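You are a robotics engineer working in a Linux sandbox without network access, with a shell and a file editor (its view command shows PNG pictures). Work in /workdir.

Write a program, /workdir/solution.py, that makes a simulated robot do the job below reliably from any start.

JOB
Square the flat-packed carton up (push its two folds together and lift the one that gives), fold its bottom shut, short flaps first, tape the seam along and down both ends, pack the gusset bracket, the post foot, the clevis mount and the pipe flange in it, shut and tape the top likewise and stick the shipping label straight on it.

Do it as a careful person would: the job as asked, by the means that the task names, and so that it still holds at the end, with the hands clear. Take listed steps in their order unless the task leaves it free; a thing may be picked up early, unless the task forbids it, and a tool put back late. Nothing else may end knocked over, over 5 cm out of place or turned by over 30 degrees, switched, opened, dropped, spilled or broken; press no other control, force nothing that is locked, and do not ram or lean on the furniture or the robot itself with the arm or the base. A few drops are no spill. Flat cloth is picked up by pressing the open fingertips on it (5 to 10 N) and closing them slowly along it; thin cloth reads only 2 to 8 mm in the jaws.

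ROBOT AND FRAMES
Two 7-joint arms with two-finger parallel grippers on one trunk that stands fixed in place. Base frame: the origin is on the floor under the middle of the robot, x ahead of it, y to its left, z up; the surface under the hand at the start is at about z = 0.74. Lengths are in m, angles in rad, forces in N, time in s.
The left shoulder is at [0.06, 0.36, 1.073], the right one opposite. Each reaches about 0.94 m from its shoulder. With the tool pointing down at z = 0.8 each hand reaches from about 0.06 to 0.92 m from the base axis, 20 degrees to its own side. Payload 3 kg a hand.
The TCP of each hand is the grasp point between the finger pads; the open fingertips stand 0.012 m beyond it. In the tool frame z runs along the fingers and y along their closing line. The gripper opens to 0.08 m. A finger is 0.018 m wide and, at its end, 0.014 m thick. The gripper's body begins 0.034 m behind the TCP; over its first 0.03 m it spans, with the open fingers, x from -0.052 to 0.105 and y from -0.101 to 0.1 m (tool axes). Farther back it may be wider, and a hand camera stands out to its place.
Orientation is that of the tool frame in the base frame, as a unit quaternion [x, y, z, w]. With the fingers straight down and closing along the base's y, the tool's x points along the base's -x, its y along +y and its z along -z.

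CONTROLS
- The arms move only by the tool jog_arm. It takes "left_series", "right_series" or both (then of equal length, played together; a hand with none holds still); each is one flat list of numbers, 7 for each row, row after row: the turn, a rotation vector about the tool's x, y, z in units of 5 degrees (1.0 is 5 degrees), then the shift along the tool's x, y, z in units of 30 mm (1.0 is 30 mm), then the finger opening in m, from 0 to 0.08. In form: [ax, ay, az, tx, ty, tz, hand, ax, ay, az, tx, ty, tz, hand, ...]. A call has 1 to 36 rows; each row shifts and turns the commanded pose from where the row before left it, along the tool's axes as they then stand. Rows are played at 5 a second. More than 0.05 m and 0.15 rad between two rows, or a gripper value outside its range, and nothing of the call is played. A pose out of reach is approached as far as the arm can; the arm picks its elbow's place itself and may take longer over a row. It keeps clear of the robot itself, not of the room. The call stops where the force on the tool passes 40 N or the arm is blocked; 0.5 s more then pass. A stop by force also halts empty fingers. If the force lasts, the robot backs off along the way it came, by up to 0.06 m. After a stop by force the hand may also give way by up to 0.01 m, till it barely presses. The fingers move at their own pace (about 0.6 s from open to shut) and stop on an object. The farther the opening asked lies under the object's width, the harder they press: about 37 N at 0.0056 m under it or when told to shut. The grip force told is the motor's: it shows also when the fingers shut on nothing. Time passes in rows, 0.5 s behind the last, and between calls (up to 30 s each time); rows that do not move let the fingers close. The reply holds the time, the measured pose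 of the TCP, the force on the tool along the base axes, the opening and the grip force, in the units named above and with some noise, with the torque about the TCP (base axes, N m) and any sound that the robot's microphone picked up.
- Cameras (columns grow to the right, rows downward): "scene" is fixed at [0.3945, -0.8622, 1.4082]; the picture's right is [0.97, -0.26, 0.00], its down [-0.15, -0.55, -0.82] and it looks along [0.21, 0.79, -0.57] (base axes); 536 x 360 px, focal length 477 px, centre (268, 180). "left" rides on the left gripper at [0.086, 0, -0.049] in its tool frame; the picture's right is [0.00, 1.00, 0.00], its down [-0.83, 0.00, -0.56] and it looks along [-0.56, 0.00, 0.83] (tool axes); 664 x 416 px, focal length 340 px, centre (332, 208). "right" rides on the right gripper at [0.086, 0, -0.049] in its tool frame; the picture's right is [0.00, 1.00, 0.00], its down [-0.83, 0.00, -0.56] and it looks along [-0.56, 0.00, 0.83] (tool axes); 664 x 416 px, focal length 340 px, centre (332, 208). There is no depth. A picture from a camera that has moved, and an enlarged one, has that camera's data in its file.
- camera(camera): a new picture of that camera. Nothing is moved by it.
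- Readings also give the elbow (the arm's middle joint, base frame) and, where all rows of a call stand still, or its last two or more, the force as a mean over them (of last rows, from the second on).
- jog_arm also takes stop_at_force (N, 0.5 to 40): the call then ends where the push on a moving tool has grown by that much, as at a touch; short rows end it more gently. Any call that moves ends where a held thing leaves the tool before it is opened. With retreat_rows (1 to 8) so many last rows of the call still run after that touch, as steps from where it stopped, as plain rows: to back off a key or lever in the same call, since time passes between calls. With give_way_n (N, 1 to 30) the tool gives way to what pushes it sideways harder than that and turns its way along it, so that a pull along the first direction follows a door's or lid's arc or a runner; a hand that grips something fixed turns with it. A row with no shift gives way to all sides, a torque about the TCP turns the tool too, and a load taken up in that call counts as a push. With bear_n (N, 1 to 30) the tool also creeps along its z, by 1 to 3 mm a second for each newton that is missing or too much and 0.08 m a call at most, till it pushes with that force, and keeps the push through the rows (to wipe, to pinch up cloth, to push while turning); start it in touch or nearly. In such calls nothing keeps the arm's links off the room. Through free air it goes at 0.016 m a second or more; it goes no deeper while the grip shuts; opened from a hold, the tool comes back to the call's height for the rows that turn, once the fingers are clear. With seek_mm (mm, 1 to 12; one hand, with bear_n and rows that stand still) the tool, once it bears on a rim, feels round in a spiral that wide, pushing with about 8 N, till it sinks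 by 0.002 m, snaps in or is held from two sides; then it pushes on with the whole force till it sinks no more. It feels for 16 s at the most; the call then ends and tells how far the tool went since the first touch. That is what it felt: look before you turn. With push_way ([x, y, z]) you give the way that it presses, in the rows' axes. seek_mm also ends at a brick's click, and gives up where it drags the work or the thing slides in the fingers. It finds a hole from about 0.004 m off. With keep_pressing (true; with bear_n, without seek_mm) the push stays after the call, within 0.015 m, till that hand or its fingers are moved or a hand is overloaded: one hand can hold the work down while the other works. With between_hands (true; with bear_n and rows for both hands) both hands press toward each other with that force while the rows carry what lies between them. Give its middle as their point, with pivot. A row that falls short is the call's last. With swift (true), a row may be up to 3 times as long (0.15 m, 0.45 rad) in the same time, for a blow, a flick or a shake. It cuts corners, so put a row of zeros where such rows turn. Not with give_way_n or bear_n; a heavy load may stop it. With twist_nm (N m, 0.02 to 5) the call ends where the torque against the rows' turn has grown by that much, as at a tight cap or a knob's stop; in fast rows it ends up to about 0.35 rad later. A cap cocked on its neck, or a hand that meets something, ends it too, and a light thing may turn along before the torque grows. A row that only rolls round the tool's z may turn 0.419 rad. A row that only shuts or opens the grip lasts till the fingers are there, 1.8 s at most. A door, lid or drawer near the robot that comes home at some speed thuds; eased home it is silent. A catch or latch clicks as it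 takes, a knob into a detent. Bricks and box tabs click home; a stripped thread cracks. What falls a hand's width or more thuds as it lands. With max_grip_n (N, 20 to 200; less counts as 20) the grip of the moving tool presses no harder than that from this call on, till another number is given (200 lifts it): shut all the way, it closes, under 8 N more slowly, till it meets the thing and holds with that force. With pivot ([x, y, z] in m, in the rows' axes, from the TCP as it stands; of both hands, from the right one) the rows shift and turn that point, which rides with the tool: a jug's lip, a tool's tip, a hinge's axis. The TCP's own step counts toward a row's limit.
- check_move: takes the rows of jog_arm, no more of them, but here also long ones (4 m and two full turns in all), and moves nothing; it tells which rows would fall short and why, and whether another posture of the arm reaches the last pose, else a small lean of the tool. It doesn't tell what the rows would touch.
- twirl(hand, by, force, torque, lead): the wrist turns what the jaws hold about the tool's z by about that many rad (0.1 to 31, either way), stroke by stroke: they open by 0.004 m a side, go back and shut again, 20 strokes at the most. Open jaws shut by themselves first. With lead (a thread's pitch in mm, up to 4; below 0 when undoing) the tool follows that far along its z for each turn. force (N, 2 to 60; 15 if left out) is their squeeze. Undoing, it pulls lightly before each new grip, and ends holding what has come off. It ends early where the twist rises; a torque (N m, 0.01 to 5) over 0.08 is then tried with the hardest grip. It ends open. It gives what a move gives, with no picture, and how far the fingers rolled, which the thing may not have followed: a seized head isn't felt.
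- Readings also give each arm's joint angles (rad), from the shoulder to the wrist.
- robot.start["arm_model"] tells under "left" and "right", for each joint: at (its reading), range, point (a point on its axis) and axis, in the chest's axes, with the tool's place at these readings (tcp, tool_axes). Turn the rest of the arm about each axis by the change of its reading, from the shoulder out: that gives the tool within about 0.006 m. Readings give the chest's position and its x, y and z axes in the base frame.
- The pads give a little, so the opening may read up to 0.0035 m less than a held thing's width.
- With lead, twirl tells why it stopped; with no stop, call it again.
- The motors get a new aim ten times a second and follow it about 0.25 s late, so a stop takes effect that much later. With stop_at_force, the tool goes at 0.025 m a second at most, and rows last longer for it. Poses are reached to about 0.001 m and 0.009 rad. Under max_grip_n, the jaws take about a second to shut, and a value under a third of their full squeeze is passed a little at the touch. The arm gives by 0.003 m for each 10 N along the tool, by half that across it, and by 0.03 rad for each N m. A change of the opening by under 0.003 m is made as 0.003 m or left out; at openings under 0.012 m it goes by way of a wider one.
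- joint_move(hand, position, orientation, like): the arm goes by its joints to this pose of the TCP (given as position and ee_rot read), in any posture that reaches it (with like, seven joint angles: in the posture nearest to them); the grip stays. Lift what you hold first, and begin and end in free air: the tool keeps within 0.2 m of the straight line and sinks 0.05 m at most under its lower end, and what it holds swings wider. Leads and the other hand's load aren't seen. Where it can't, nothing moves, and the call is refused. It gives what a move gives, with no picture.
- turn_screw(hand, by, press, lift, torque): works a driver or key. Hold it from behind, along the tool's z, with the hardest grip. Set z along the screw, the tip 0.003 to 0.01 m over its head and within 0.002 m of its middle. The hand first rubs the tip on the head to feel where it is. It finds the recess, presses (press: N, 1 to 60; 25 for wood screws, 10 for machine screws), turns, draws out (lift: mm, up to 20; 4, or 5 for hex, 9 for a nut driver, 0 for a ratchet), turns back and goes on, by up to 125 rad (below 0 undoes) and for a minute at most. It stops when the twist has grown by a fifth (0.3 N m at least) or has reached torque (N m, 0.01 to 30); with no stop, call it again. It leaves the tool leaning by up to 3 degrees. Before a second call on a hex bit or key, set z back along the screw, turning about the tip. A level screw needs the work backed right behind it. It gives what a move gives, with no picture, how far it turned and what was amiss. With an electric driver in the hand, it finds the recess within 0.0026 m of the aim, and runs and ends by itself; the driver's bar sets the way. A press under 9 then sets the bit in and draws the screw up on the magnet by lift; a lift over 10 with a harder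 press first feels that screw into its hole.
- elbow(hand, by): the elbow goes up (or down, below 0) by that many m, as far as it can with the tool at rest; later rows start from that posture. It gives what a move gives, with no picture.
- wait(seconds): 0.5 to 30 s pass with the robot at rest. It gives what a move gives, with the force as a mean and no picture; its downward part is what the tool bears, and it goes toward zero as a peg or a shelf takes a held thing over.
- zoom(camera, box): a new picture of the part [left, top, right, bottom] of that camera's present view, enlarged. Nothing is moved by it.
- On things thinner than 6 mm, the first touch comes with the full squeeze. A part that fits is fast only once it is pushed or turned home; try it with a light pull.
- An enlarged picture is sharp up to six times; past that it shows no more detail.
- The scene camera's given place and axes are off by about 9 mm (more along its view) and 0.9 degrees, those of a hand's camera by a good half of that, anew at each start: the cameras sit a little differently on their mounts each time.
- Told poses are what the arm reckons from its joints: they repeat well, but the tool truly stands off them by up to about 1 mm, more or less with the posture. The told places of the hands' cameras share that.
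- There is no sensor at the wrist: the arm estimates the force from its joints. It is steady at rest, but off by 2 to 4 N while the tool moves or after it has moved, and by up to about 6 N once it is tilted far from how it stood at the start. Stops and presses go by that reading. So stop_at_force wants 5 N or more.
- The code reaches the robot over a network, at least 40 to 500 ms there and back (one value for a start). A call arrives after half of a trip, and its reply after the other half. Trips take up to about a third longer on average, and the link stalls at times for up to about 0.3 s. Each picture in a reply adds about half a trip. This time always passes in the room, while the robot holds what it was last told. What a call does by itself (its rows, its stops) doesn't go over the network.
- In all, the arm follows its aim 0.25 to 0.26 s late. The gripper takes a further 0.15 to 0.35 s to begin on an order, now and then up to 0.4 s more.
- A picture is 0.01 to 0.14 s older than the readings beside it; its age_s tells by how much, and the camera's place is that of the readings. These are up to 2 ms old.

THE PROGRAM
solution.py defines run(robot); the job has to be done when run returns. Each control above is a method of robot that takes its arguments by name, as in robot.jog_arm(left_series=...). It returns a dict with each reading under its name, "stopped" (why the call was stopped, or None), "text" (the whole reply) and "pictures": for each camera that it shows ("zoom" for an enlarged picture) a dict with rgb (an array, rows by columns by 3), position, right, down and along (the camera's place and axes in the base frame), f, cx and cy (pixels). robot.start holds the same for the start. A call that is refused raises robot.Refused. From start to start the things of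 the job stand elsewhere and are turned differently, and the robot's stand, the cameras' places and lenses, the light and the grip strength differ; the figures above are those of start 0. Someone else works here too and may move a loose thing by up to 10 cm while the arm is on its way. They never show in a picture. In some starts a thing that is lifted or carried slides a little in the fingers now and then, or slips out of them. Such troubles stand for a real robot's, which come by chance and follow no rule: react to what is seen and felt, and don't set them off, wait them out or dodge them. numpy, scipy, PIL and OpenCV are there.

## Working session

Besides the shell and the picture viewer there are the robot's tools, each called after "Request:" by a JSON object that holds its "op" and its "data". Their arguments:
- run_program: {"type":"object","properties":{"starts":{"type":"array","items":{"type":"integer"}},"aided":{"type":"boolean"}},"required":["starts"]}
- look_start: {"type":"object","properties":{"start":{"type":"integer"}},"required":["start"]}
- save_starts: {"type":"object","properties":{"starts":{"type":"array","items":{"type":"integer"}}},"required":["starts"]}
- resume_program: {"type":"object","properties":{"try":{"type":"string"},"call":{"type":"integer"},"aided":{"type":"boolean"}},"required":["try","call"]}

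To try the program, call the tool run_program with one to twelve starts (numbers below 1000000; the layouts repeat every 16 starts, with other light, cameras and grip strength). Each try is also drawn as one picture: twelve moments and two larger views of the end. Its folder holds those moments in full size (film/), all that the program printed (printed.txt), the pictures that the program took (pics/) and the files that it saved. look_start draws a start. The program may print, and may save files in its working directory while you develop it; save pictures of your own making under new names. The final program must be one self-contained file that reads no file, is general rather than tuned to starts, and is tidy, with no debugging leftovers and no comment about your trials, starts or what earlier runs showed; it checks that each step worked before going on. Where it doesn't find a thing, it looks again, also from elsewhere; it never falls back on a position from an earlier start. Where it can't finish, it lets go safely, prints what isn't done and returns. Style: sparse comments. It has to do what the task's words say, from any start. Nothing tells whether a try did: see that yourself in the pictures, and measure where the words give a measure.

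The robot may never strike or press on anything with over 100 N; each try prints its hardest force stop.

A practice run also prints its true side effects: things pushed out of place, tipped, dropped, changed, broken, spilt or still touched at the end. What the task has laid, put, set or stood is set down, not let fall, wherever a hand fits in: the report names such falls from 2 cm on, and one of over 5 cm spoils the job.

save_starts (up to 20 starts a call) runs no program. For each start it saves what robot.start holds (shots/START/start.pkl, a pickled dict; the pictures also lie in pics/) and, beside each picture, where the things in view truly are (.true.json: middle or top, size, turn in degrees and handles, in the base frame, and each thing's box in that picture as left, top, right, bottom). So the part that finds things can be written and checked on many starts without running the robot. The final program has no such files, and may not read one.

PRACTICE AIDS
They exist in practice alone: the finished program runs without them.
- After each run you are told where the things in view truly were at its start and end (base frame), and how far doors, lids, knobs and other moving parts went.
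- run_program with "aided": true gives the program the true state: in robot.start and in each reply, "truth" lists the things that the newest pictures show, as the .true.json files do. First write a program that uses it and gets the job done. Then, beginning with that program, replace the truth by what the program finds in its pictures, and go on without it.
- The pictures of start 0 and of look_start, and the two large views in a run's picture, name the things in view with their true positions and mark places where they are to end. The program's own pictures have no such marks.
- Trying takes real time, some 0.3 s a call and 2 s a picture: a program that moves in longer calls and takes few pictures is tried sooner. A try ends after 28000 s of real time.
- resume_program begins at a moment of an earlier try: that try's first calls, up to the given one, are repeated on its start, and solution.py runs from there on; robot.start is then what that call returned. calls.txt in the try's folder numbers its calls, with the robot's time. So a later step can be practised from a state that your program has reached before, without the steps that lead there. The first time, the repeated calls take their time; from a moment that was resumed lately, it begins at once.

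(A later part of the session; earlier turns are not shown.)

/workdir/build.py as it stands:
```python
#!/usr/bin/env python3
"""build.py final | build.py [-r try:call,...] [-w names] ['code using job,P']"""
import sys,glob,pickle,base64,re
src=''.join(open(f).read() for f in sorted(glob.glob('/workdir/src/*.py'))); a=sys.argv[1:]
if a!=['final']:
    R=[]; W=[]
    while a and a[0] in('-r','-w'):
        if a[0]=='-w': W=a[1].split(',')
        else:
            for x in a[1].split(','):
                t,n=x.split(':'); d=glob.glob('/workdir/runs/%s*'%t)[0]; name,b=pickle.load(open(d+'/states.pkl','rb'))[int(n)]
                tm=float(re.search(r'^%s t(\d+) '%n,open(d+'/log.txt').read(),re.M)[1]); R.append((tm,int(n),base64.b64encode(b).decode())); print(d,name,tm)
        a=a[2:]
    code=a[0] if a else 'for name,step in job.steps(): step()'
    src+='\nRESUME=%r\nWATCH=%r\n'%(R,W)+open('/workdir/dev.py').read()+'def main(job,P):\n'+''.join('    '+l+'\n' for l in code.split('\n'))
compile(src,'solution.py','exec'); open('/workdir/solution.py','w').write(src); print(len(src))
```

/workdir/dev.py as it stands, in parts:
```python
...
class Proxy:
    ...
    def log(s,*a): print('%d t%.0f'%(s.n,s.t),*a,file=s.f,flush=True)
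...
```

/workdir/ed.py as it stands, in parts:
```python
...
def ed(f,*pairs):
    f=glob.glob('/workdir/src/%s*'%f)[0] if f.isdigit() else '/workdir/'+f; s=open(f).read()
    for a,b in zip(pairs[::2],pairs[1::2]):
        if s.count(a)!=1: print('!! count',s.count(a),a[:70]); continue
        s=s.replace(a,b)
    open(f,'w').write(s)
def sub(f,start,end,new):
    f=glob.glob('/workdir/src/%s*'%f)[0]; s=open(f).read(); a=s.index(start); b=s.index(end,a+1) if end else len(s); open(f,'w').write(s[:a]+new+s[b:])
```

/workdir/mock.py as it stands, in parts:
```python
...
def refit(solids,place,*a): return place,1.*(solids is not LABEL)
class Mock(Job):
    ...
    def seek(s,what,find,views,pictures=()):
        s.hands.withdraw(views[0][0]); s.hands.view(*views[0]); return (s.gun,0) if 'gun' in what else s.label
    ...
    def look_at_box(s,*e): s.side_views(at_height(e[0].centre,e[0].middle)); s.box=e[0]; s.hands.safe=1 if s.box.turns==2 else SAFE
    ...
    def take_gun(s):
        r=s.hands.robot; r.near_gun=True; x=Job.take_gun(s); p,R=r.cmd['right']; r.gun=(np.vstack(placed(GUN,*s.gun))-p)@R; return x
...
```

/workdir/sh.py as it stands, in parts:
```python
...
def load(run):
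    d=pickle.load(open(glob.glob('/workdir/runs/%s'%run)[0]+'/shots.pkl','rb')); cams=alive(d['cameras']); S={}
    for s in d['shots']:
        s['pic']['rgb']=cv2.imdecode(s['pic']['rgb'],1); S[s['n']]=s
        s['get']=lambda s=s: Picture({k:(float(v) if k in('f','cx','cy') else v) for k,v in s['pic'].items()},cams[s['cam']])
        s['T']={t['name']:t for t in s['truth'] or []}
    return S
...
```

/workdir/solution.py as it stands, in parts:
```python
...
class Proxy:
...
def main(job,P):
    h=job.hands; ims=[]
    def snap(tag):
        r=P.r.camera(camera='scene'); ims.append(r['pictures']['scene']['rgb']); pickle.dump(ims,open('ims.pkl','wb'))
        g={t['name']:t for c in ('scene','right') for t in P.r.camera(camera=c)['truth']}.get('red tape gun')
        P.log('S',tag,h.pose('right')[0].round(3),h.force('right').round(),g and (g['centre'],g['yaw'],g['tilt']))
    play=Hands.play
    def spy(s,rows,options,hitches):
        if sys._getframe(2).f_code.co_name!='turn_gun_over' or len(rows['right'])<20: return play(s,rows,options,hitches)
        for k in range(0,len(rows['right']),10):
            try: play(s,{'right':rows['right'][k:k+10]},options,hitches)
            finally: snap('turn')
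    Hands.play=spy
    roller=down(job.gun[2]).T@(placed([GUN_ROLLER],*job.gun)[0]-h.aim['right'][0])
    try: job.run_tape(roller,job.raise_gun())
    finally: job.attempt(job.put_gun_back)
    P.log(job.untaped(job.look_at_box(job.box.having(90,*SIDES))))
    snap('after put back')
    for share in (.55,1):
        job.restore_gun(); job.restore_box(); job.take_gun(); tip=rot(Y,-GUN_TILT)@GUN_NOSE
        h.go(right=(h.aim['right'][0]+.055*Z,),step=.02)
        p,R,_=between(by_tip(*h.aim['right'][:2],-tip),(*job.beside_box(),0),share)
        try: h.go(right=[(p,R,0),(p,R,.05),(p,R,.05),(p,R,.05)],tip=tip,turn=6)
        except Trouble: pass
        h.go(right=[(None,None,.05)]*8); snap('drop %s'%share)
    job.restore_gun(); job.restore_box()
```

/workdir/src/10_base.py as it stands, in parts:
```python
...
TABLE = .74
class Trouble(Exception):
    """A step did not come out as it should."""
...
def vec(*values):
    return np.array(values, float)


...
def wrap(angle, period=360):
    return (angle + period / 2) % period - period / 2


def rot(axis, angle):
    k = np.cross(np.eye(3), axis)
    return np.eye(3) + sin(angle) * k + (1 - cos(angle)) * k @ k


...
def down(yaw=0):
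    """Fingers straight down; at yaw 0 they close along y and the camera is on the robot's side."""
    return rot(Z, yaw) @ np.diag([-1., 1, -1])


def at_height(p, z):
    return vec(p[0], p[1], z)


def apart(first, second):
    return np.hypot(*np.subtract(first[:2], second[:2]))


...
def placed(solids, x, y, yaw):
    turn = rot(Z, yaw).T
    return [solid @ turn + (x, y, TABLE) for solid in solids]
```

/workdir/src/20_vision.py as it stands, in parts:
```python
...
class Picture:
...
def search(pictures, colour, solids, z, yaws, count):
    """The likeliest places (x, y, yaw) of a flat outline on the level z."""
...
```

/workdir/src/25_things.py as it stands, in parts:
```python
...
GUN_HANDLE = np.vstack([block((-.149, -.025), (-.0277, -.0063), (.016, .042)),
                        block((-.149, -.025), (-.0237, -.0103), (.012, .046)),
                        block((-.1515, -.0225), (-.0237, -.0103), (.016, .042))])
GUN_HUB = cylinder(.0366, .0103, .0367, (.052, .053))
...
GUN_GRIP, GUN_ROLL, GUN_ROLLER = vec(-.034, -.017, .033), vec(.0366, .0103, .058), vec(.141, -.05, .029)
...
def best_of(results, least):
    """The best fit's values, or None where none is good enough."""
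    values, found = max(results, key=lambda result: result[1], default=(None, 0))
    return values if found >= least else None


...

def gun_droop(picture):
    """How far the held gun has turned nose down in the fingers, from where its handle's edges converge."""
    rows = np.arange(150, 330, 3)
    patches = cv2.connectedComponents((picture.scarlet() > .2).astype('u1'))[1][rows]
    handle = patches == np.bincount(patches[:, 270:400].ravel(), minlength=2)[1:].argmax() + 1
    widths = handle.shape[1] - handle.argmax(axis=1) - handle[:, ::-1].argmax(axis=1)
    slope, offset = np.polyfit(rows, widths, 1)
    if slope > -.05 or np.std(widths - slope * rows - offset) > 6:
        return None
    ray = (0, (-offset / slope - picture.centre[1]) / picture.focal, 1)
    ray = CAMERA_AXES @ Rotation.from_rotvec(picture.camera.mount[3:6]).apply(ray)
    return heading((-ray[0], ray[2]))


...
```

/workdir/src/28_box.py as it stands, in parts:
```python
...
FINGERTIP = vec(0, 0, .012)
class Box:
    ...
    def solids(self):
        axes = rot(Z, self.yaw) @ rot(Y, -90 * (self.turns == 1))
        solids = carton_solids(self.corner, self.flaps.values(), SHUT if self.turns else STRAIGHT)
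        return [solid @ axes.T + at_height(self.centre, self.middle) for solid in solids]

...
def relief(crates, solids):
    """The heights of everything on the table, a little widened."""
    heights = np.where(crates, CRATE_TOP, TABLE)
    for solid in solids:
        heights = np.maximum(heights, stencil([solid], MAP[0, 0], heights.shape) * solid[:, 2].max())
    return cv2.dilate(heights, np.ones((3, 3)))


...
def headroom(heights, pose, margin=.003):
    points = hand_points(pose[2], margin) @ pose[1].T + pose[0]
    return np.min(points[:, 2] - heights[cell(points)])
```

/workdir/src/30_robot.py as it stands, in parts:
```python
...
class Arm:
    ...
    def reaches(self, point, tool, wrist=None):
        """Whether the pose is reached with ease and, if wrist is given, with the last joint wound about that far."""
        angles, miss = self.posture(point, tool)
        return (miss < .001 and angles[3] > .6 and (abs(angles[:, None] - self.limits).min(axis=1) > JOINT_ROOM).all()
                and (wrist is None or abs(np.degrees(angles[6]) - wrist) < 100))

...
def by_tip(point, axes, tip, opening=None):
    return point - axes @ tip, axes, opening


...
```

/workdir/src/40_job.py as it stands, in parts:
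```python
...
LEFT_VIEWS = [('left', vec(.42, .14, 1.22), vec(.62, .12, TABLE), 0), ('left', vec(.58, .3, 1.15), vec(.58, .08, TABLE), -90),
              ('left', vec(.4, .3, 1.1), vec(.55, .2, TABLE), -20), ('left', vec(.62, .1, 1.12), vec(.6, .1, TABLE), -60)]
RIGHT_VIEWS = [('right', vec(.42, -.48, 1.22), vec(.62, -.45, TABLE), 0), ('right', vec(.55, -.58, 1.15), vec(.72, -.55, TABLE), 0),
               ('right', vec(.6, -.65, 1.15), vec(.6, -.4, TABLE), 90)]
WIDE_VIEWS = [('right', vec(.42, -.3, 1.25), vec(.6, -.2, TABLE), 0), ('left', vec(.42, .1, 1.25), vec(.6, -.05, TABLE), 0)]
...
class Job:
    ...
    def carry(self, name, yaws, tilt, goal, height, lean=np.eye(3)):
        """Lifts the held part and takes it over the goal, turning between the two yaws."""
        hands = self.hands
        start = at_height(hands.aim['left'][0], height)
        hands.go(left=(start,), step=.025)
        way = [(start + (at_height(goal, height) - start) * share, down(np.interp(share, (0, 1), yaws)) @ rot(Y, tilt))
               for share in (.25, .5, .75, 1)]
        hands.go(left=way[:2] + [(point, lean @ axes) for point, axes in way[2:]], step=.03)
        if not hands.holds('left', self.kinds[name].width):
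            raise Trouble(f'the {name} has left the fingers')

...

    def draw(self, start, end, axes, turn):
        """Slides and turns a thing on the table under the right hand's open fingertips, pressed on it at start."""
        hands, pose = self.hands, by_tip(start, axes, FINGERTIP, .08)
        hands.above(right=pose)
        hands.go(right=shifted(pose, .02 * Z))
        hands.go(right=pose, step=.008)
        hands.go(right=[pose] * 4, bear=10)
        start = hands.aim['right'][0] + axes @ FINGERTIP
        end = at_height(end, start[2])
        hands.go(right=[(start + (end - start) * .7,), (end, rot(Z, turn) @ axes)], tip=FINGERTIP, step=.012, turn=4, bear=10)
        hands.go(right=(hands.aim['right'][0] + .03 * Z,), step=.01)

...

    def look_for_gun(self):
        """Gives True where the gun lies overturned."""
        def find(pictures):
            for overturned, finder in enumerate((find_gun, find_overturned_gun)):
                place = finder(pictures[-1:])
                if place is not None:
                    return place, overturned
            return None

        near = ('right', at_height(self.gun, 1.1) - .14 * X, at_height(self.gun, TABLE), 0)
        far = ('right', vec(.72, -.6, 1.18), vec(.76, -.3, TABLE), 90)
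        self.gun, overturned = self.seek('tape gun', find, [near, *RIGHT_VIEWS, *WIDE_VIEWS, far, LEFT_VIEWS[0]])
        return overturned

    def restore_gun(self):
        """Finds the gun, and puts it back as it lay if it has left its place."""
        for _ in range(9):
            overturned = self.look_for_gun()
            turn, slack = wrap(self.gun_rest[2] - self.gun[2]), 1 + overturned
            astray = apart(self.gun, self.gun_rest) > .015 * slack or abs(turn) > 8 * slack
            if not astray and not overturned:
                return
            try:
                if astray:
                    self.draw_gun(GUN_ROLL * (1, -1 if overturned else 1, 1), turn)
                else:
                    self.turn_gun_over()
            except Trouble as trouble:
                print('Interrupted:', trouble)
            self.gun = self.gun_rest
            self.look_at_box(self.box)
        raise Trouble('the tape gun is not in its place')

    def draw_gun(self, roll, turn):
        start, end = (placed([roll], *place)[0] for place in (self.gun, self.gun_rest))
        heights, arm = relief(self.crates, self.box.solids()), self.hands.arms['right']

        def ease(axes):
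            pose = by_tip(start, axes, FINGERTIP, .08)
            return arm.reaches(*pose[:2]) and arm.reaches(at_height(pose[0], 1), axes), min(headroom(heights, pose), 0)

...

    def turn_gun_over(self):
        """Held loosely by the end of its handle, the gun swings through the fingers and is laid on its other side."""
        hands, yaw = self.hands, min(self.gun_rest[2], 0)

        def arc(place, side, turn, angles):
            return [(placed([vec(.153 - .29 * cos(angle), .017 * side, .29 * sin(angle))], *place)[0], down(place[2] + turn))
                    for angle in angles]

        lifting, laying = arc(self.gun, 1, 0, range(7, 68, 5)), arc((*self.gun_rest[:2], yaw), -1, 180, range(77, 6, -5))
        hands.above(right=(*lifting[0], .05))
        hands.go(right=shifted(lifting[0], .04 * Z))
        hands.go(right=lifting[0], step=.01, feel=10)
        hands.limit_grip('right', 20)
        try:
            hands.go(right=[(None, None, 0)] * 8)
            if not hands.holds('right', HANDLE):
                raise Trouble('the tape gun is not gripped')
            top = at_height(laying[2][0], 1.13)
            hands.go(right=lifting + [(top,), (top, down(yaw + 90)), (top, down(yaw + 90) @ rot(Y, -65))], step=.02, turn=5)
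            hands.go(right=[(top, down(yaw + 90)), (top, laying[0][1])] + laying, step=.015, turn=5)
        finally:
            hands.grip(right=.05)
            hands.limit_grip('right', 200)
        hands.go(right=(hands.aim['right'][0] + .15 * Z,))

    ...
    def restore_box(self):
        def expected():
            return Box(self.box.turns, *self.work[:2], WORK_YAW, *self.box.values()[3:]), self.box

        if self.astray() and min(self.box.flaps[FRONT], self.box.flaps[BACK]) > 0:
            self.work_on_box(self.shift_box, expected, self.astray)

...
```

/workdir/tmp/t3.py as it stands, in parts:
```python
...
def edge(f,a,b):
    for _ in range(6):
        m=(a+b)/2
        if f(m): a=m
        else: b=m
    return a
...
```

View /workdir/tmp/a.png

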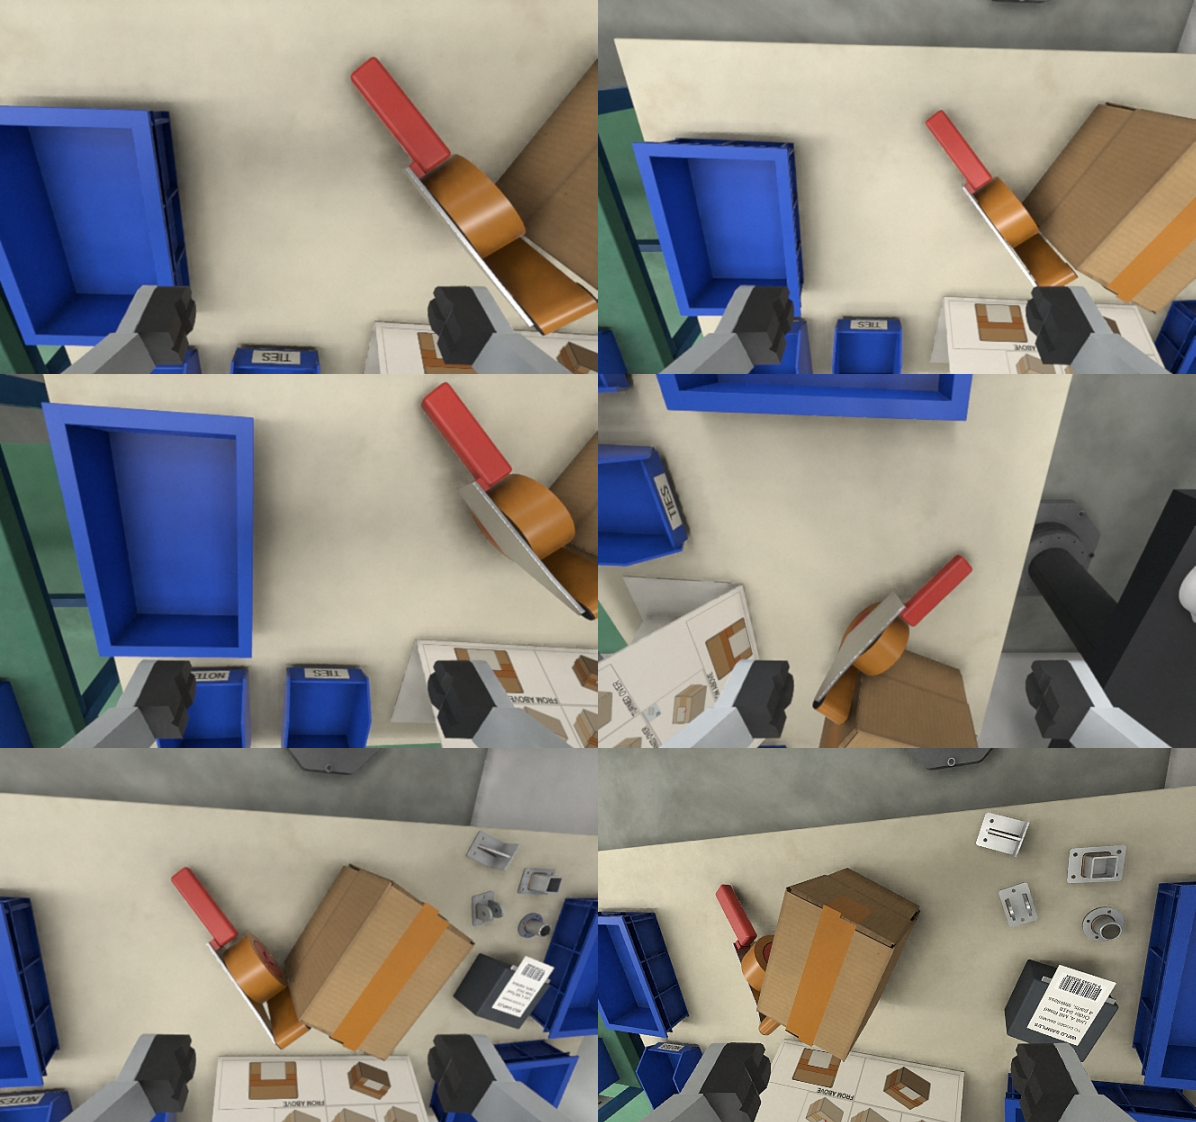

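```bash
cd /workdir; cat src/20_vision.py
```

```text
# ---------------------------------------------------------------- pictures and outline fitting

class Camera:
    """What is learned about a camera: its colour of the bare table and its error (shift, turn, its arm's offset)."""
    SPREAD = .005, .005, .009, .007, .007, .007, .0012, .0012

    def __init__(self):
        self.mount = np.zeros(8)
        self.tint = None


class Picture:
    def __init__(self, shot, camera):
        self.camera = camera
        self.rgb = shot['rgb']
        self.focal, self.centre = shot['f'], vec(shot['cx'], shot['cy']) - .5
        self.told = vec(*shot['position']), np.column_stack([shot['right'], shot['down'], shot['along']])
        smooth = cv2.GaussianBlur(self.rgb.astype('f4'), (0, 0), .8)
        log, clipped = np.log(smooth + 6), ramp(smooth, 243, 250)
        self.light, warm, red = log[..., 1], log[..., 0] - log[..., 2], log[..., 0] - log[..., 1]
        if camera.tint is None:
            camera.tint = self.table_tint(warm, red, clipped.max(axis=2))
        warm, self.red = warm - camera.tint[0], red - camera.tint[1]
        # Where the table is overexposed it reads too pale.
        table_blue = np.percentile(smooth[..., 2][abs(warm) <= max(.04, abs(warm).min())], 90)
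        warm += clipped[..., 0] * np.maximum(.45 * warm - 1.45 * self.red, 0)
        self.warm = warm + clipped[..., 1] * ramp(smooth[..., 2] / table_blue, 1.3, 1.2) * np.maximum(-warm, 0)

    def table_tint(self, warm, red, clipped):
        """The palest of the common colours where the table must be; the other one is the card's."""
        pixels = self.project(block(np.arange(.56, .76, .003), np.arange(-.65, .3, .003), [TABLE]))
        warm, red, clipped, light = (self.sample(image, pixels[self.shows(pixels)]) for image in (warm, red, clipped, self.light))
        pale = (light > np.percentile(light, 90) - .5) & (warm > -.2) & (clipped < .5)
        pale &= warm < np.percentile(warm[pale], 15) + .2
        count, bins = np.histogram(warm[pale], np.arange(-.2, .5, .01))
        table = pale & (abs(warm - bins[np.convolve(count, [1, 2, 3, 2, 1], 'same').argmax()] - .005) < .03)
        return float(np.median(warm[table])), float(np.median(red[table]))

    def pose(self):
        (position, axes), mount = self.told, self.camera.mount
        return position + axes @ mount[:3] + at_height(mount[6:], 0), axes @ Rotation.from_rotvec(mount[3:6]).as_matrix()

    def project(self, points):
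        position, axes = self.pose()
        local = (points - position) @ axes
        return self.centre + self.focal * local[..., :2] / np.maximum(local[..., 2:], .01)

    def on_level(self, pixels, z):
        position, axes = self.pose()
        flat = (np.asarray(pixels, float) - self.centre) / self.focal
        rays = flat @ axes[:, :2].T + axes[:, 2]
        return position + rays * (z - position[2]) / np.minimum(rays[..., 2:], -1e-3)

    def shows(self, pixels, margin=3):
        height, width = self.light.shape
        u, v = pixels[..., 0], pixels[..., 1]
        aside, below = np.moveaxis((pixels - self.centre) / self.focal, -1, 0)
        fingers = (below > .27) & (abs(aside) > .3) & (abs(aside) < .9)
        return (u > margin) & (u < width - margin) & (v > margin) & (v < height - margin) & ~fingers

    def sample(self, image, pixels):
        grid = np.atleast_2d(np.moveaxis(pixels, -1, 0)[0]).shape
        where = np.ascontiguousarray(pixels.reshape(*grid, 2), 'f4')
        values = cv2.remap(image, where, None, cv2.INTER_LINEAR, borderMode=cv2.BORDER_REPLICATE)
        return values.reshape(pixels.shape[:-1])

    def card(self):
        return ramp(self.warm, 0, .4) * ramp(self.red, .55, .4)

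    def plain(self):
        return ramp(self.warm, .35, .05)

    def metal(self):
        return np.maximum(ramp(self.warm, 0, -.12) * ramp(self.warm, -.7, -.5), self.glare())

    def glare(self):
        return ramp(self.rgb.min(axis=2).astype('f4'), 240, 252)

    def scarlet(self):
        return ramp(self.red - .55 * self.warm, .05, .3) * ramp(self.red, .2, .5)

    def blue(self):
        return ramp(self.warm, -.6, -.9)

    def bare(self):
        return ramp(abs(self.warm), .13, .04)

    def paper(self):
        usual = np.median(self.light[abs(self.warm) <= max(.04, abs(self.warm).min())])
        white = np.maximum(ramp(self.warm, 0, -.07) * ramp(np.exp(self.light - usual), .5, 1.3), self.glare())
        return cv2.morphologyEx(white.astype('f4'), cv2.MORPH_CLOSE, np.ones((5, 5)))


def ramp(values, zero, one):
    return np.clip((values - zero) / (one - zero), 0, 1)


def outline(picture, solids, spacing=4):
    """Points on the joint silhouette of convex solids: vertex pairs, shares between them, outward normals."""
    pixels = picture.project(np.vstack(solids))
    starts = np.cumsum([0] + [len(solid) for solid in solids])
    hulls = [a + cv2.convexHull(pixels[a:b].astype('f4'), returnPoints=False)[:, 0] for a, b in zip(starts, starts[1:])]
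    first, second = np.concatenate(hulls), np.concatenate([np.roll(hull, -1) for hull in hulls])
    sides = pixels[second] - pixels[first]
    lengths = np.linalg.norm(sides, axis=1) + 1e-9
    normals = np.column_stack([sides[:, 1], -sides[:, 0]]) / lengths[:, None]
    counts = np.diff(np.round(np.r_[0, np.cumsum(np.minimum(lengths, 900))] / spacing)).astype(int)
    side = np.repeat(np.arange(len(first)), counts)
    share = np.concatenate([(np.arange(n) + .5) / max(n, 1) for n in counts])
    points = pixels[first[side]] + sides[side] * share[:, None]
    beyond = (points + .02 * normals[side]) @ normals.T - np.sum(pixels[first] * normals, axis=1)
    cover = np.maximum.reduceat(beyond, np.cumsum([0] + [len(hull) for hull in hulls[:-1]]), axis=1)
    keep = (cover > 0).all(axis=1) & picture.shows(points)
    return first[side[keep]], second[side[keep]], share[keep, None], normals[side[keep]]


def find_edges(picture, image, points, normals, reach):
    """Along each normal, how far off the image steps down, and by how much."""
    steps = np.arange(-reach - 3, reach + 3.1, .5)
    profile = picture.sample(image, points[:, None] + normals[:, None] * steps[:, None])
    kernel = np.float32([[1, 1, 1, 1, .8, .5, 0, -.5, -.8, -1, -1, -1, -1]]) / 5.3
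    drop = cv2.filter2D(profile, -1, kernel)
    best = 6 + (drop * np.exp(-.3 * (steps / reach) ** 2))[:, 6:-6].argmax(axis=1)
    before, peak, after = (drop[np.arange(len(best)), best + k] for k in (-1, 0, 1))
    fine = np.clip((after - before) / np.maximum(4 * peak - 2 * before - 2 * after, 1e-6), -.5, .5)
    return steps[best] + .5 * fine, peak


def fit(shape, guess, spread, pictures, colour, reaches=(12, 8, 5, 3, 3), cameras=()):
    """Fits shape(*values) to the outlines in the pictures, and with it the mounts of the given cameras.

    Gives the values and the share of the outline that was found where they put it."""
    size = len(guess)
    prior = np.concatenate([guess] + [np.zeros(8) for _ in cameras])
    spread = np.concatenate([spread] + [Camera.SPREAD for _ in cameras])
    values = np.concatenate([guess] + [camera.mount for camera in cameras]).astype(float)
    images = [colour(picture) for picture in pictures]
    free = np.flatnonzero(spread)

    def positions(values, marks):
        for k, camera in enumerate(cameras):
            camera.mount = values[size + 8 * k:size + 8 * k + 8]
        corners = np.vstack(shape(*values[:size]))
        return [picture.project(corners[a] + (corners[b] - corners[a]) * share)
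                for picture, (a, b, share, _) in zip(pictures, marks)]

    def across(values, marks):
        return np.concatenate([np.sum(p * mark[3], axis=1) for p, mark in zip(positions(values, marks), marks)])

    found = 0.
    for reach in reaches:
        marks = [outline(picture, shape(*values[:size])) for picture in pictures]
        edges = [find_edges(picture, image, points, mark[3], reach) for picture, image, points, mark
                 in zip(pictures, images, positions(values, marks), marks) if len(points)]
        if not edges:
            return values[:size], 0.
        miss, strength = np.hstack(edges)
        now = across(values, marks)
        slopes = np.column_stack([across(values + np.eye(len(values))[k] * spread[k] / 100, marks) - now
                                  for k in free]) * 100
        change = np.zeros(len(free))
        for scale in (reach / 2, reach / 3, reach / 4, reach / 4):
            weight = ramp(strength, .15, .5) / (1 + ((miss - slopes @ change) / scale) ** 2) ** 2 / scale ** 2 / 4
            weighted = slopes.T * weight
            change = np.linalg.solve(weighted @ slopes + np.eye(len(free)),
                                     weighted @ miss - (values - prior)[free] / spread[free])
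        values[free] += change * spread[free]
        found = np.mean((strength > .25) & (abs(miss - slopes @ change) < 1.5))
        positions(values, marks)
    corners = np.vstack(shape(*values[:size]))
    return values[:size], found * max(picture.shows(picture.project(corners)).mean() for picture in pictures)


def rough_fit(shape, guess, spans, pictures, colour):
    """Varies one value after another within its span until the shape covers the colour best."""
    images = [cv2.resize(colour(picture) - .5, None, fx=.5, fy=.5, interpolation=cv2.INTER_AREA) for picture in pictures]

    def cover(values):
        total, solids = 0., shape(*values)
        for picture, image in zip(pictures, images):
            mask = np.zeros(image.shape, 'u1')
            for solid in solids:
                cv2.fillConvexPoly(mask, cv2.convexHull((picture.project(solid) * 4).astype('i4')), 1, shift=3)
            total += image[mask > 0].sum()
        return total - 25 * np.sum(abs(values - guess)[free] / np.array(spans)[free])

    values, free = np.array(guess, float), np.flatnonzero(spans)
    for scale in (1, .6, .3, .15):
        for k in free:
            values = max((values + np.eye(len(values))[k] * spans[k] * scale * n for n in np.linspace(-1, 1, 9)), key=cover)
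    return values


CELL = .003
MAP = np.stack(np.meshgrid(np.arange(.2, 1.1, CELL), np.arange(-.9, .6, CELL), indexing='ij'), -1)


def cell(points):
    index = np.round((points[..., :2] - MAP[0, 0]) / CELL).astype(int)
    return np.clip(index[..., 0], 0, MAP.shape[0] - 1), np.clip(index[..., 1], 0, MAP.shape[1] - 1)


def from_above(pictures, colour, z):
    """The pictures' colour laid on the level z; NaN where a picture doesn't show it."""
    layers = []
    for picture in pictures:
        pixels = picture.project(np.dstack([MAP, np.full(MAP.shape[:2], z)]))
        layers.append(np.ma.masked_where(~picture.shows(pixels), picture.sample(colour(picture), pixels)))
    return np.ma.array(layers)


def stencil(solids, origin, shape):
    mask = np.zeros(shape, 'u1')
    for solid in solids:
        corners = np.round((solid[:, 1::-1] - origin[::-1]) / CELL * 8).astype('i4')
        cv2.fillConvexPoly(mask, cv2.convexHull(corners), 1, shift=3)
    return mask


def search(pictures, colour, solids, z, yaws, count):
    """The likeliest places (x, y, yaw) of a flat outline on the level z."""
    view = from_above(pictures, colour, z).mean(axis=0).filled(0).astype('f4')
    radius = int(max(np.linalg.norm(solid[:, :2], axis=1).max() for solid in solids) / CELL)
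    rim = 3 + radius // 20
    half, brush = radius + rim + 2, np.ones((2 * rim + 1,) * 2)
    scores = []
    for yaw in yaws:
        mask = stencil(placed(solids, 0, 0, yaw), -vec(half, half) * CELL, (2 * half + 1,) * 2)
        inner, outer = mask - cv2.erode(mask, brush), cv2.dilate(mask, brush) - mask
        scores.append(cv2.filter2D(view, -1, inner / inner.sum() - outer / outer.sum()))
    best, places = np.max(scores, axis=0), []
    for _ in range(count):
        spot = np.unravel_index(best.argmax(), best.shape)
        if best[spot] < .25:
            break
        places.append(vec(*MAP[spot], yaws[np.argmax([score[spot] for score in scores])]))
        best[np.linalg.norm(MAP - MAP[spot], axis=2) < .04] = 0
    return places
```

```bash
cd /workdir; cat ed.py; python3 - <<'E'
exec(open('ed.py').read())
ed('25','''def gun_droop(picture):''','''def find_standing_gun(pictures):
    """On edge the gun rests on its handle's end and its roll or its roller. Gives the roll's place and the plate's side."""
    results = []
    for side, pitch in ((-1, 22), (1, 7)):
        handle, roll = (points @ (rot(Y, -pitch) @ rot(X, 90 * side)).T for points in (GUN_HANDLE, GUN_HUB - .024 * Z))
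        foot = at_height(handle.mean(axis=0), handle[:, 2].min())
        for x, y, yaw in search(pictures, Picture.scarlet, [handle - foot], TABLE + .03, range(-90, 90, 4), 1):
            for turned in (yaw, yaw + 180):
                place, found = refit([handle - foot], (x, y, turned), pictures, Picture.scarlet, (16, 10, 6, 4, 3))
                results.append((vec(*placed([roll - foot], *place)[0].mean(axis=0)[:2], place[2] + 90 * side), found))
                print(side, turned, place.round(3), results[-1])
    return best_of(results, .5) if len(pictures) > 3 else None


def gun_droop(picture):''')
E
python3 - <<'E'
exec(open('/workdir/sh.py').read())
import time
S=load('085*'); ks=[n for n in S if n>269]; P=[S[n]['get']() for n in ks]
t=time.time(); print(find_standing_gun(P[:4]),time.time()-t); print(find_standing_gun(P[:2]))
print(S[ks[0]]['T']['red tape gun'])
E
```

```text
"""ed(file, old, new, ...) : checked replacements in src"""
import glob
def ed(f,*pairs):
    f=glob.glob('/workdir/src/%s*'%f)[0] if f.isdigit() else '/workdir/'+f; s=open(f).read()
    for a,b in zip(pairs[::2],pairs[1::2]):
        if s.count(a)!=1: print('!! count',s.count(a),a[:70]); continue
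        s=s.replace(a,b)
    open(f,'w').write(s)
def sub(f,start,end,new):
    f=glob.glob('/workdir/src/%s*'%f)[0]; s=open(f).read(); a=s.index(start); b=s.index(end,a+1) if end else len(s); open(f,'w').write(s[:a]+new+s[b:])
-1 46.0 [ 0.546 -0.365 37.724] (array([  0.64467469,  -0.28920608, -52.27551182]), np.float64(0.8028169014084507))
-1 226.0 [  0.542  -0.37  227.488] (array([  0.45700009,  -0.46175676, 137.48834141]), np.float64(0.2764227642276423))
1 46.0 [ 0.546 -0.362 41.452] (array([  0.63530749,  -0.28246615, 131.45238426]), np.float64(0.4703703703703704))
1 226.0 [  0.545  -0.363 224.06 ] (array([  0.45978007,  -0.44633034, 314.05979312]), np.float64(0.4555984555984556))
[  0.64467469  -0.28920608 -52.27551182] 0.7240006923675537
-1 42.0 [ 0.547 -0.365 38.847] (array([  0.64451594,  -0.28713006, -51.15271521]), np.float64(0.7310344827586207))
-1 222.0 [  0.561  -0.35  223.701] (array([  0.4704277 ,  -0.43621138, 133.70050838]), np.float64(0.5))
1 42.0 [ 0.553 -0.355 41.673] (array([  0.64221588,  -0.27558334, 131.67316766]), np.float64(0.6934306569343066))
1 222.0 [  0.545  -0.363 222.931] (array([  0.45820521,  -0.44454188, 312.93100357]), np.float64(0.6466165413533834))
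None
{'name': 'red tape gun', 'centre': [0.613, -0.309, 0.789], 'size': [0.307, 0.125, 0.058], 'yaw': 39.0, 'tilt': 90, 'foot_top_z': [0.676, 0.903], 'handles': [[0.54, -0.368, 0.772]]}
```

```bash
cd /workdir; python3 - <<'E'
exec(open('ed.py').read())
ed('25','''                print(side, turned, place.round(3), results[-1])
''','')
sub('40','    def look_for_gun(self):','    def turn_gun_over(self):','''    def look_for_gun(self):
        """Gives what the gun rests on: its plate, as it should, its hub or its edge."""
        def find(pictures):
            for under, finder in (('plate', find_gun), ('hub', find_overturned_gun), ('edge', find_standing_gun)):
                place = finder(pictures if under == 'edge' else pictures[-1:])
                if place is not None:
                    return place, under
            return None

        near = ('right', at_height(self.gun, 1.1) - .14 * X, at_height(self.gun, TABLE), 0)
        far = ('right', vec(.72, -.6, 1.18), vec(.76, -.3, TABLE), 90)
        self.gun, under = self.seek('tape gun', find, [near, *RIGHT_VIEWS, *WIDE_VIEWS, far, LEFT_VIEWS[0]])
        return under

    def restore_gun(self):
        """Finds the gun, and puts it back as it lay if it has left its place."""
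        for _ in range(10):
            under = self.look_for_gun()
            turn = wrap(self.gun_rest[2] - self.gun[2])
            slack, roll = (1, GUN_ROLL) if under == 'plate' else (2, GUN_ROLL * (1, -1, 1))
            astray = apart(self.gun, self.gun_rest) > .015 * slack or abs(turn) > 8 * slack
            if under == 'plate' and not astray:
                return
            try:
                if under == 'edge':
                    self.draw_gun(*placed([vec(0, 0, .112), vec(.07, 0, .112)], *self.gun), 0, 0)
                elif astray:
                    self.draw_gun(*(placed([roll], *place)[0] for place in (self.gun, self.gun_rest)), turn, .08)
                else:
                    self.turn_gun_over()
            except Trouble as trouble:
                print('Interrupted:', trouble)
            self.gun = self.gun_rest
            self.look_at_box(self.box)
        raise Trouble('the tape gun is not in its place')

    def draw_gun(self, start, end, turn, opening):
        heights, arm = relief(self.crates, self.box.solids()), self.hands.arms['right']

        def ease(axes):
            pose = by_tip(start, axes, FINGERTIP, opening)
            return arm.reaches(*pose[:2]) and arm.reaches(at_height(pose[0], 1), axes), min(headroom(heights, pose), 0)

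        yaws = sorted((yaw for yaw in range(-75, 200, 15) if -80 < yaw + turn < 200), key=lambda yaw: abs(yaw + turn / 2))
        self.draw(start, end, max((down(yaw) @ rot(Y, -lean) for lean in (0, 20) for yaw in yaws), key=ease), turn, opening)

''')
ed('40','''    def draw(self, start, end, axes, turn):
        """Slides and turns a thing on the table under the right hand's open fingertips, pressed on it at start."""
        hands, pose = self.hands, by_tip(start, axes, FINGERTIP, .08)''','''    def draw(self, start, end, axes, turn, opening=.08):
        """Slides and turns a thing on the table under the right hand's fingertips, pressed on it at start."""
        hands, pose = self.hands, by_tip(start, axes, FINGERTIP, opening)''')
s=open('tmp/t.txt').read()
a=s.index('roller=down'); b=s.index("for share")
s=s[:a]+"job.look_at_box(job.box)\n"+s[b:].replace("(.55,1)","(.8,1)").replace("job.restore_gun(); job.restore_box(); job.take_gun()","job.restore_gun(); job.restore_box(); snap('restored'); job.take_gun()").replace("snap('drop %s'%share)","snap('drop %s'%share); job.look_at_box(job.box)")
open('tmp/t2.txt','w').write(s)
E
cat src/28_box.py | sed -n 75,131p; ./build.py -r 085_start49:269 -w restore_gun,turn_gun_over,draw_gun,look_for_gun "$(cat tmp/t2.txt)"; grep -n "" runs/085*/calls.txt | sed -n 262,274p | cut -c1-120
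```

```text
            return Box(turns, *values).solids()
        guess = rough_fit(shape, start, (.06, .06, 20, 30 * (turns == 0), 70, 70, 70, 70), pictures, Picture.card)
        values, found = fit(shape, guess, (.02, .02, 5, 10, 10, 10, 10, 10), pictures, Picture.card)
        return Box(turns, *values), found

    results = []
    for box in expected:
        results.append(fitted(box.turns, box.values()))
        if results[-1][1] > .85:
            break
    if best_of(results, .6) is None:
        results = [fitted(box.turns, vec(*card_middle(pictures, box.middle), box.yaw + turn, *box.values()[3:]))
                   for box in expected[:2] for turn in (0, -45, 45)]
    return best_of(results, .6)


def tape_shows(picture, box, spots):
    """For each spot (along, above) on the carton's centre line, whether it is redder or shinier than the card beside it."""
    lanes = -.01, 0, .01, -.05, -.04, .04, .05
    pixels = picture.project(np.array([[box.at(along, across, above) for across in lanes] for along, above in spots]))
    samples = np.array([picture.sample(image, pixels) for image in (picture.red, picture.light, picture.warm)])
    red, light, warm = np.median(samples[..., :3], axis=2) - np.median(samples[..., 3:], axis=2)
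    return (red + .15 * np.clip(light, 0, .25) > .05) | (warm > .16)


def under_flap(angle, lean, out):
    """How far from the hinge the fingertips must stay for the fingers to clear the edge of a spread flap."""
    wedge = -angle - lean
    return max(out, FLAP - (.012 * cos(wedge) - .0085) / sin(wedge)) if wedge > 3 else out


def relief(crates, solids):
    """The heights of everything on the table, a little widened."""
    heights = np.where(crates, CRATE_TOP, TABLE)
    for solid in solids:
        heights = np.maximum(heights, stencil([solid], MAP[0, 0], heights.shape) * solid[:, 2].max())
    return cv2.dilate(heights, np.ones((3, 3)))


def clearance(heights):
    """How far each cell is from the nearest thing."""
    return cv2.distanceTransform((heights <= TABLE).astype('u1'), cv2.DIST_L2, 3) * CELL


def hand_points(opening, margin=0.):
    """Points on the underside of a hand, in its tool frame."""
    across, both = np.linspace(-.1 - margin, .1 + margin, 21), vec(-1, 1)
    return np.vstack([block((-.022 - margin, 0, .022 + margin), across, [-.036]), block(both * (.033 + margin), across, (-.052, -.1)),
                      block([-.052 - margin], (-.017, 0, .017), [-.04]),
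                      block((.06, .075, .09, .105 + margin), (-.022, 0, .022), (-.035, -.06, -.08)),
                      block((-.009, .009), np.outer(both, opening / 2 + vec(0, .007, .014 + margin)).ravel(), [.012]),
                      block((-.01, .01), both * (opening / 2 + .021 + margin), [-.02])])


def headroom(heights, pose, margin=.003):
    points = hand_points(pose[2], margin) @ pose[1].T + pose[0]
    return np.min(points[:, 2] - heights[cell(points)])
/workdir/runs/085_start49 restore_gun 508.0
112240
262:262 490.5 s jog_arm
263:263 490.6 s camera
264:264 492.4 s joint_move
265:265 494.3 s jog_arm
266:266 494.4 s camera
267:267 496.2 s jog_arm
268:268 498.4 s jog_arm
269:269 500.2 s jog_arm
270:270 501.4 s jog_arm
271:271 505.6 s jog_arm
272:272 507.8 s jog_arm
273:273 507.9 s camera
274:274 508.1 s camera
```

Request:
{"op": "resume_program", "data": {"try": "085_start49", "call": 272, "aided": true}}

```text
start 49: the program ran to its end; ended at 744 s after 140 calls; force stops 0; side effects: none; picture: runs/086_start49/film.png
truly, at the start (base frame, m): flat-packed carton middle [0.672, -0.034, 0.742], turned -107.0 degrees; gusset bracket middle [0.438, 0.126, 0.759], turned -109.0 degrees; flat-packed carton inside top [0.63, -0.021, 0.818], turned -107.0 degrees; post foot middle [0.491, 0.256, 0.759], turned -90.0 degrees; clevis mount middle [0.549, 0.155, 0.759], turned -163.0 degrees; pipe flange middle [0.582, 0.275, 0.758], turned -107.0 degrees; shipping label middle [0.684, 0.221, 0.815], turned -109.0 degrees; flat-packed carton back bottom flap middle [0.544, -0.152, 0.751], turned to 0.0 degrees (shut 90.0, open 0.0); flat-packed carton back wall middle [0.629, -0.178, 0.751], turned to 178.0 degrees (shut 90.0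, open 0.0); flat-packed carton front bottom flap middle [0.587, -0.008, 0.742], turned to 0.0 degrees (shut 90.0, open 0.0); flat-packed carton left bottom flap middle [0.6, 0.019, 0.748], turned to 0.0 degrees (shut 90.0, open 0.0); flat-packed carton left wall middle [0.681, -0.005, 0.748], turned to 2.0 degrees (shut 90.0, open 0.0); flat-packed carton back top flap middle [0.714, -0.203, 0.751], turned to 0.0 degrees (shut 90.0, open 0.0); small crate middle [0.66, 0.43, 0.777], turned 1.0 degrees; label feeder middle [0.708, 0.213, 0.777], turned -109.0 degrees; flat-packed carton front top flap middle [0.757, -0.06, 0.742], turned to 0.0 degrees (shut 90.0, open 0.0)
truly, at the end (base frame, m): gusset bracket middle [0.438, 0.126, 0.759], turned -109.0 degrees; post foot middle [0.491, 0.256, 0.759], turned -90.0 degrees; clevis mount middle [0.549, 0.155, 0.759], turned -163.0 degrees; pipe flange middle [0.582, 0.275, 0.758], turned -107.0 degrees; shipping label middle [0.684, 0.221, 0.815], turned -109.0 degrees
truly, parts that move: flat-packed carton back bottom flap turns from 90 (shut) to 0 (open) degrees: 0 at the start, 0 to 90.4 on the way, 90.4 at the end; flat-packed carton back wall turns from 90 (shut) to 0 (open) degrees: 178 at the start, 92.6 to 178 on the way, 92.6 at the end; flat-packed carton front bottom flap turns from 90 (shut) to 0 (open) degrees: 0 at the start, 0 to 90.3 on the way, 90.3 at the end; flat-packed carton left bottom flap turns from 90 (shut) to 0 (open) degrees: 0 at the start, 0 to 90.1 on the way, 90.1 at the end; flat-packed carton left wall turns from 90 (shut) to 0 (open) degrees: 2 at the start, 2 to 87.4 on the way, 87.4 at the end; flat-packed carton back top flap turns from 90 (shut) to 0 (open) degrees: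 0 at the start, -4.7 to 2.1 on the way, -1 at the end; flat-packed carton front top flap turns from 90 (shut) to 0 (open) degrees: 0 at the start, 0 to 16.7 on the way, 5.7 at the end; flat-packed carton right bottom flap turns from 90 (shut) to 0 (open) degrees: 89.7 at the start, 89.7 to 90.1 on the way, 90.1 at the end
Stopped the carton is not to be seen
```

```bash
cd /workdir; cat runs/086*/log.txt | cut -c1-170 | head -90
```

```text
277 t515 look_at_box 0 [ 0.6113 -0.1543] [-28  89  90  90  85  85] [0.7] | C[ 0.573 -0.221  0.866] y-27 t90 bB:90 bw:93 fB:90 lB:90 lw:87 rB:90 rw:87 
277 t515 restore_gun
297 t546 look_at_box 0 [ 0.6112 -0.1547] [-28  89  90  90  85  85] [0.72] | C[ 0.573 -0.221  0.866] y-27 t90 bB:90 bw:93 fB:90 lB:90 lw:87 rB:90 rw:87 
300 t551 S restored [ 0.571 -0.462  1.033] [1. 0. 0.] ([0.638, -0.457, 0.769], 9.0, 0)
300 t551 take_gun
309 t570 S drop 0.8 [ 0.677 -0.33   0.971] [ 2.  3. -1.] ([0.87, -0.236, 0.767], -89.0, 176)
317 t580 look_at_box 0 [ 0.6112 -0.1545] [-28  89  90  90  85  85] [0.72] | C[ 0.573 -0.221  0.866] y-27 t90 bB:90 bw:93 fB:90 lB:90 lw:87 rB:90 rw:87 
317 t580 restore_gun
339 t625   > the right forearm leant on something, up to 13 N
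340 t626   > the right forearm leant on something, up to 52 N
340 t626   > hardest press of base, trunk or arm so far: 51 N
340 t626   > stopped in row 4 (right hand): the arm was blocked (forearm on something outside)
341 t628   > the right forearm leant on something, up to 46 N
341 t628   > hardest press of base, trunk or arm so far: 51 N
341 t628   > stopped in row 5 (right hand): the arm was blocked (forearm on something outside)
342 t631   > the right forearm leant on something, up to 45 N
342 t631   > hardest press of base, trunk or arm so far: 51 N
342 t631   > stopped in row 15 (right hand): the arm was blocked (forearm on something outside)
343 t632   > the right forearm leant on something, up to 46 N
343 t632   > hardest press of base, trunk or arm so far: 51 N
343 t632   > stopped in row 4 (right hand): the arm was blocked (forearm on something outside)
344 t634   > the right forearm leant on something, up to 47 N
344 t634   > hardest press of base, trunk or arm so far: 51 N
344 t634   > stopped in row 4 (right hand): the arm was blocked (forearm on something outside)
345 t635   > the right forearm leant on something, up to 47 N
345 t635   > hardest press of base, trunk or arm so far: 51 N
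345 t635   > stopped in row 4 (right hand): the arm was blocked (forearm on something outside)
346 t638   > the right forearm leant on something, up to 32 N
346 t638   > hardest press of base, trunk or arm so far: 51 N
347 t639   > hardest press of base, trunk or arm so far: 51 N
348 t641   > hardest press of base, trunk or arm so far: 51 N
349 t644   > hardest press of base, trunk or arm so far: 51 N
350 t644   > hardest press of base, trunk or arm so far: 51 N
352 t647   > hardest press of base, trunk or arm so far: 51 N
353 t649   > hardest press of base, trunk or arm so far: 51 N
356 t653   > hardest press of base, trunk or arm so far: 51 N
357 t654   > hardest press of base, trunk or arm so far: 51 N
359 t656   > hardest press of base, trunk or arm so far: 51 N
360 t657   > hardest press of base, trunk or arm so far: 51 N
362 t657 look_at_box 0 [ 0.4652 -0.2977] [-56  88  90  90  83  89] [0.22] | C[ 0.399 -0.336  0.866] y-56 t90 bB:90 bw:93 fB:90 lB:90 lw:87 rB:90 rw:87 
363 t661   > hardest press of base, trunk or arm so far: 51 N
364 t662   > hardest press of base, trunk or arm so far: 51 N
366 t665   > hardest press of base, trunk or arm so far: 51 N
367 t670   > hardest press of base, trunk or arm so far: 51 N
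368 t671   > hardest press of base, trunk or arm so far: 51 N
370 t677   > hardest press of base, trunk or arm so far: 51 N
371 t678   > hardest press of base, trunk or arm so far: 51 N
373 t683   > hardest press of base, trunk or arm so far: 51 N
374 t684   > hardest press of base, trunk or arm so far: 51 N
376 t691   > hardest press of base, trunk or arm so far: 51 N
377 t692   > hardest press of base, trunk or arm so far: 51 N
379 t695   > hardest press of base, trunk or arm so far: 51 N
380 t697   > hardest press of base, trunk or arm so far: 51 N
380 t697   E draw [-0.05  0.47  1.36] [ 0.7 -0.7 -0.3  2.6 -0.   1.1 -0.8]
381 t701   > hardest press of base, trunk or arm so far: 51 N
382 t702   > hardest press of base, trunk or arm so far: 51 N
383 t704   > hardest press of base, trunk or arm so far: 51 N
384 t705   > hardest press of base, trunk or arm so far: 51 N
385 t706   > hardest press of base, trunk or arm so far: 51 N
386 t714   > hardest press of base, trunk or arm so far: 51 N
387 t715   > heard: thud
387 t715   > hardest press of base, trunk or arm so far: 51 N
388 t717   > hardest press of base, trunk or arm so far: 51 N
389 t720   > hardest press of base, trunk or arm so far: 51 N
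390 t720   > hardest press of base, trunk or arm so far: 51 N
392 t723   > hardest press of base, trunk or arm so far: 51 N
393 t724   > hardest press of base, trunk or arm so far: 51 N
396 t732   > hardest press of base, trunk or arm so far: 51 N
397 t733   > hardest press of base, trunk or arm so far: 51 N
399 t737   > hardest press of base, trunk or arm so far: 51 N
399 t737   E seek [0.02 0.41 1.39] [ 0.8 -0.4 -0.1  2.4  0.1  1.  -0.6]
400 t739   > hardest press of base, trunk or arm so far: 51 N
401 t740   > hardest press of base, trunk or arm so far: 51 N
402 t740 !! look_at_box the carton is not to be seen
402 t740 look_at_box 0 [ 0.4652 -0.2977] [-56  88  90  90  83  89] [0.03] | C[-0.322 -0.276  0.126] y-113 t90 
402 t740 !! restore_gun the carton is not to be seen
402 t740 STOPPED the carton is not to be seen
403 t744   > hardest press of base, trunk or arm so far: 51 N
```

```bash
cd /workdir; python3 - <<'E'
import glob,re,collections
tot=collections.Counter(); ev=[]
for d in sorted(glob.glob('runs/0[5-8]*')):
    try: L=open(d+'/log.txt').read().split('\n')
    except: continue
    if not L[0].split()[2:3]==['survey']: continue
    ph=None; n=0
    for l in L:
        w=l.split()
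        if len(w)>2 and w[2] in('take_gun','raise_gun','run_tape','put_gun_back','pack_part','park','stand_up','take_label','lay_label','quarter_turn','shear','turn_gun_over','tug','fetch_gun') : ph=w[2]; tot[ph]+=1
        if 'left the tool' in l and ph not in('take_label',): ev.append((d[5:],ph,l[:60]))
    tot['runs']+=1
print(tot)
for e in ev: print(*e)
E
```

```text
Counter({'pack_part': 169, 'park': 136, 'take_gun': 130, 'put_gun_back': 127, 'raise_gun': 110, 'run_tape': 91, 'quarter_turn': 70, 'shear': 65, 'stand_up': 56, 'runs': 55, 'take_label': 30, 'lay_label': 26, 'tug': 9})
053_start12 pack_part 327 t631   > stopped in row 11 (left hand): the held thing l
053_start12 pack_part 327 t631 !! pack_part stopped in row 11 (left hand): the hel
054_start12 put_gun_back 187 t355   > stopped in row 19 (right hand): the held thing 
054_start12 put_gun_back 187 t355 !! put_gun_back stopped in row 19 (right hand): the
054_start12 put_gun_back 187 t355 !! shut_and_tape stopped in row 19 (right hand): th
054_start15 put_gun_back 320 t582   > stopped in row 21 (right hand): the held thing 
054_start15 put_gun_back 320 t582 !! put_gun_back stopped in row 21 (right hand): the
054_start15 put_gun_back 320 t582 !! shut_and_tape stopped in row 21 (right hand): th
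054_start2 raise_gun 304 t554   > stopped in row 4 (right hand): the held thing l
054_start2 raise_gun 304 t554 !! raise_gun stopped in row 4 (right hand): the hel
054_start9 put_gun_back 334 t595   > stopped in row 5 (right hand): the held thing l
054_start9 put_gun_back 334 t595 !! put_gun_back stopped in row 5 (right hand): the 
054_start9 put_gun_back 334 t595 !! shut_and_tape stopped in row 5 (right hand): the
068_start18 pack_part 364 t650   > stopped in row 6 (left hand): the held thing le
068_start19 put_gun_back 507 t896   > stopped in row 4 (right hand): the held thing l
068_start25 pack_part 414 t751   > stopped in row 7 (left hand): the held thing le
068_start25 pack_part 435 t782   > stopped in row 6 (left hand): the held thing le
068_start27 park 49 t82   > stopped in row 1 (left hand): the held thing left
068_start27 raise_gun 216 t422   > stopped in row 8 (right hand): the held thing l
068_start27 raise_gun 252 t498   > stopped in row 4 (right hand): the held thing l
068_start27 raise_gun 533 t1084   > stopped in row 8 (right hand): the held thing 
076_start138 park 31 t45   > stopped in row 4 (left hand): the held thing left
076_start138 pack_part 360 t636   > stopped in row 4 (left hand): the held thing le
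076_start32 put_gun_back 473 t881   > stopped in row 23 (right hand): the held thing 
076_start37 raise_gun 238 t437   > stopped in row 4 (right hand): the held thing l
076_start37 pack_part 447 t840   > stopped in row 4 (left hand): the held thing le
076_start37 raise_gun 546 t1012   > stopped in row 6 (right hand): the held thing 
076_start41 pack_part 359 t639   > stopped in row 6 (left hand): the held thing le
076_start41 pack_part 400 t702   > stopped in row 8 (left hand): the held thing le
076_start43 raise_gun 289 t561   > stopped in row 4 (right hand): the held thing l
076_start43 pack_part 697 t1422   > stopped in row 7 (left hand): the held thing l
076_start46 park 45 t70   > stopped in row 4 (left hand): the held thing left
076_start46 raise_gun 475 t888   > stopped in row 7 (right hand): the held thing l
076_start46 raise_gun 541 t1018   > stopped in row 7 (right hand): the held thing 
079_start34 park 45 t70   > stopped in row 5 (left hand): the held thing left
079_start34 pack_part 505 t968   > stopped in row 5 (left hand): the held thing le
079_start41 park 45 t70   > stopped in row 4 (left hand): the held thing left
079_start41 put_gun_back 521 t957   > stopped in row 11 (right hand): the held thing 
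079_start43 pack_part 450 t866   > stopped in row 8 (left hand): the held thing le
079_start49 put_gun_back 243 t463   > stopped in row 12 (right hand): the held thing 
079_start54 pack_part 362 t705   > stopped in row 4 (left hand): the held thing le
079_start54 put_gun_back 506 t994   > stopped in row 22 (right hand): the held thing 
```

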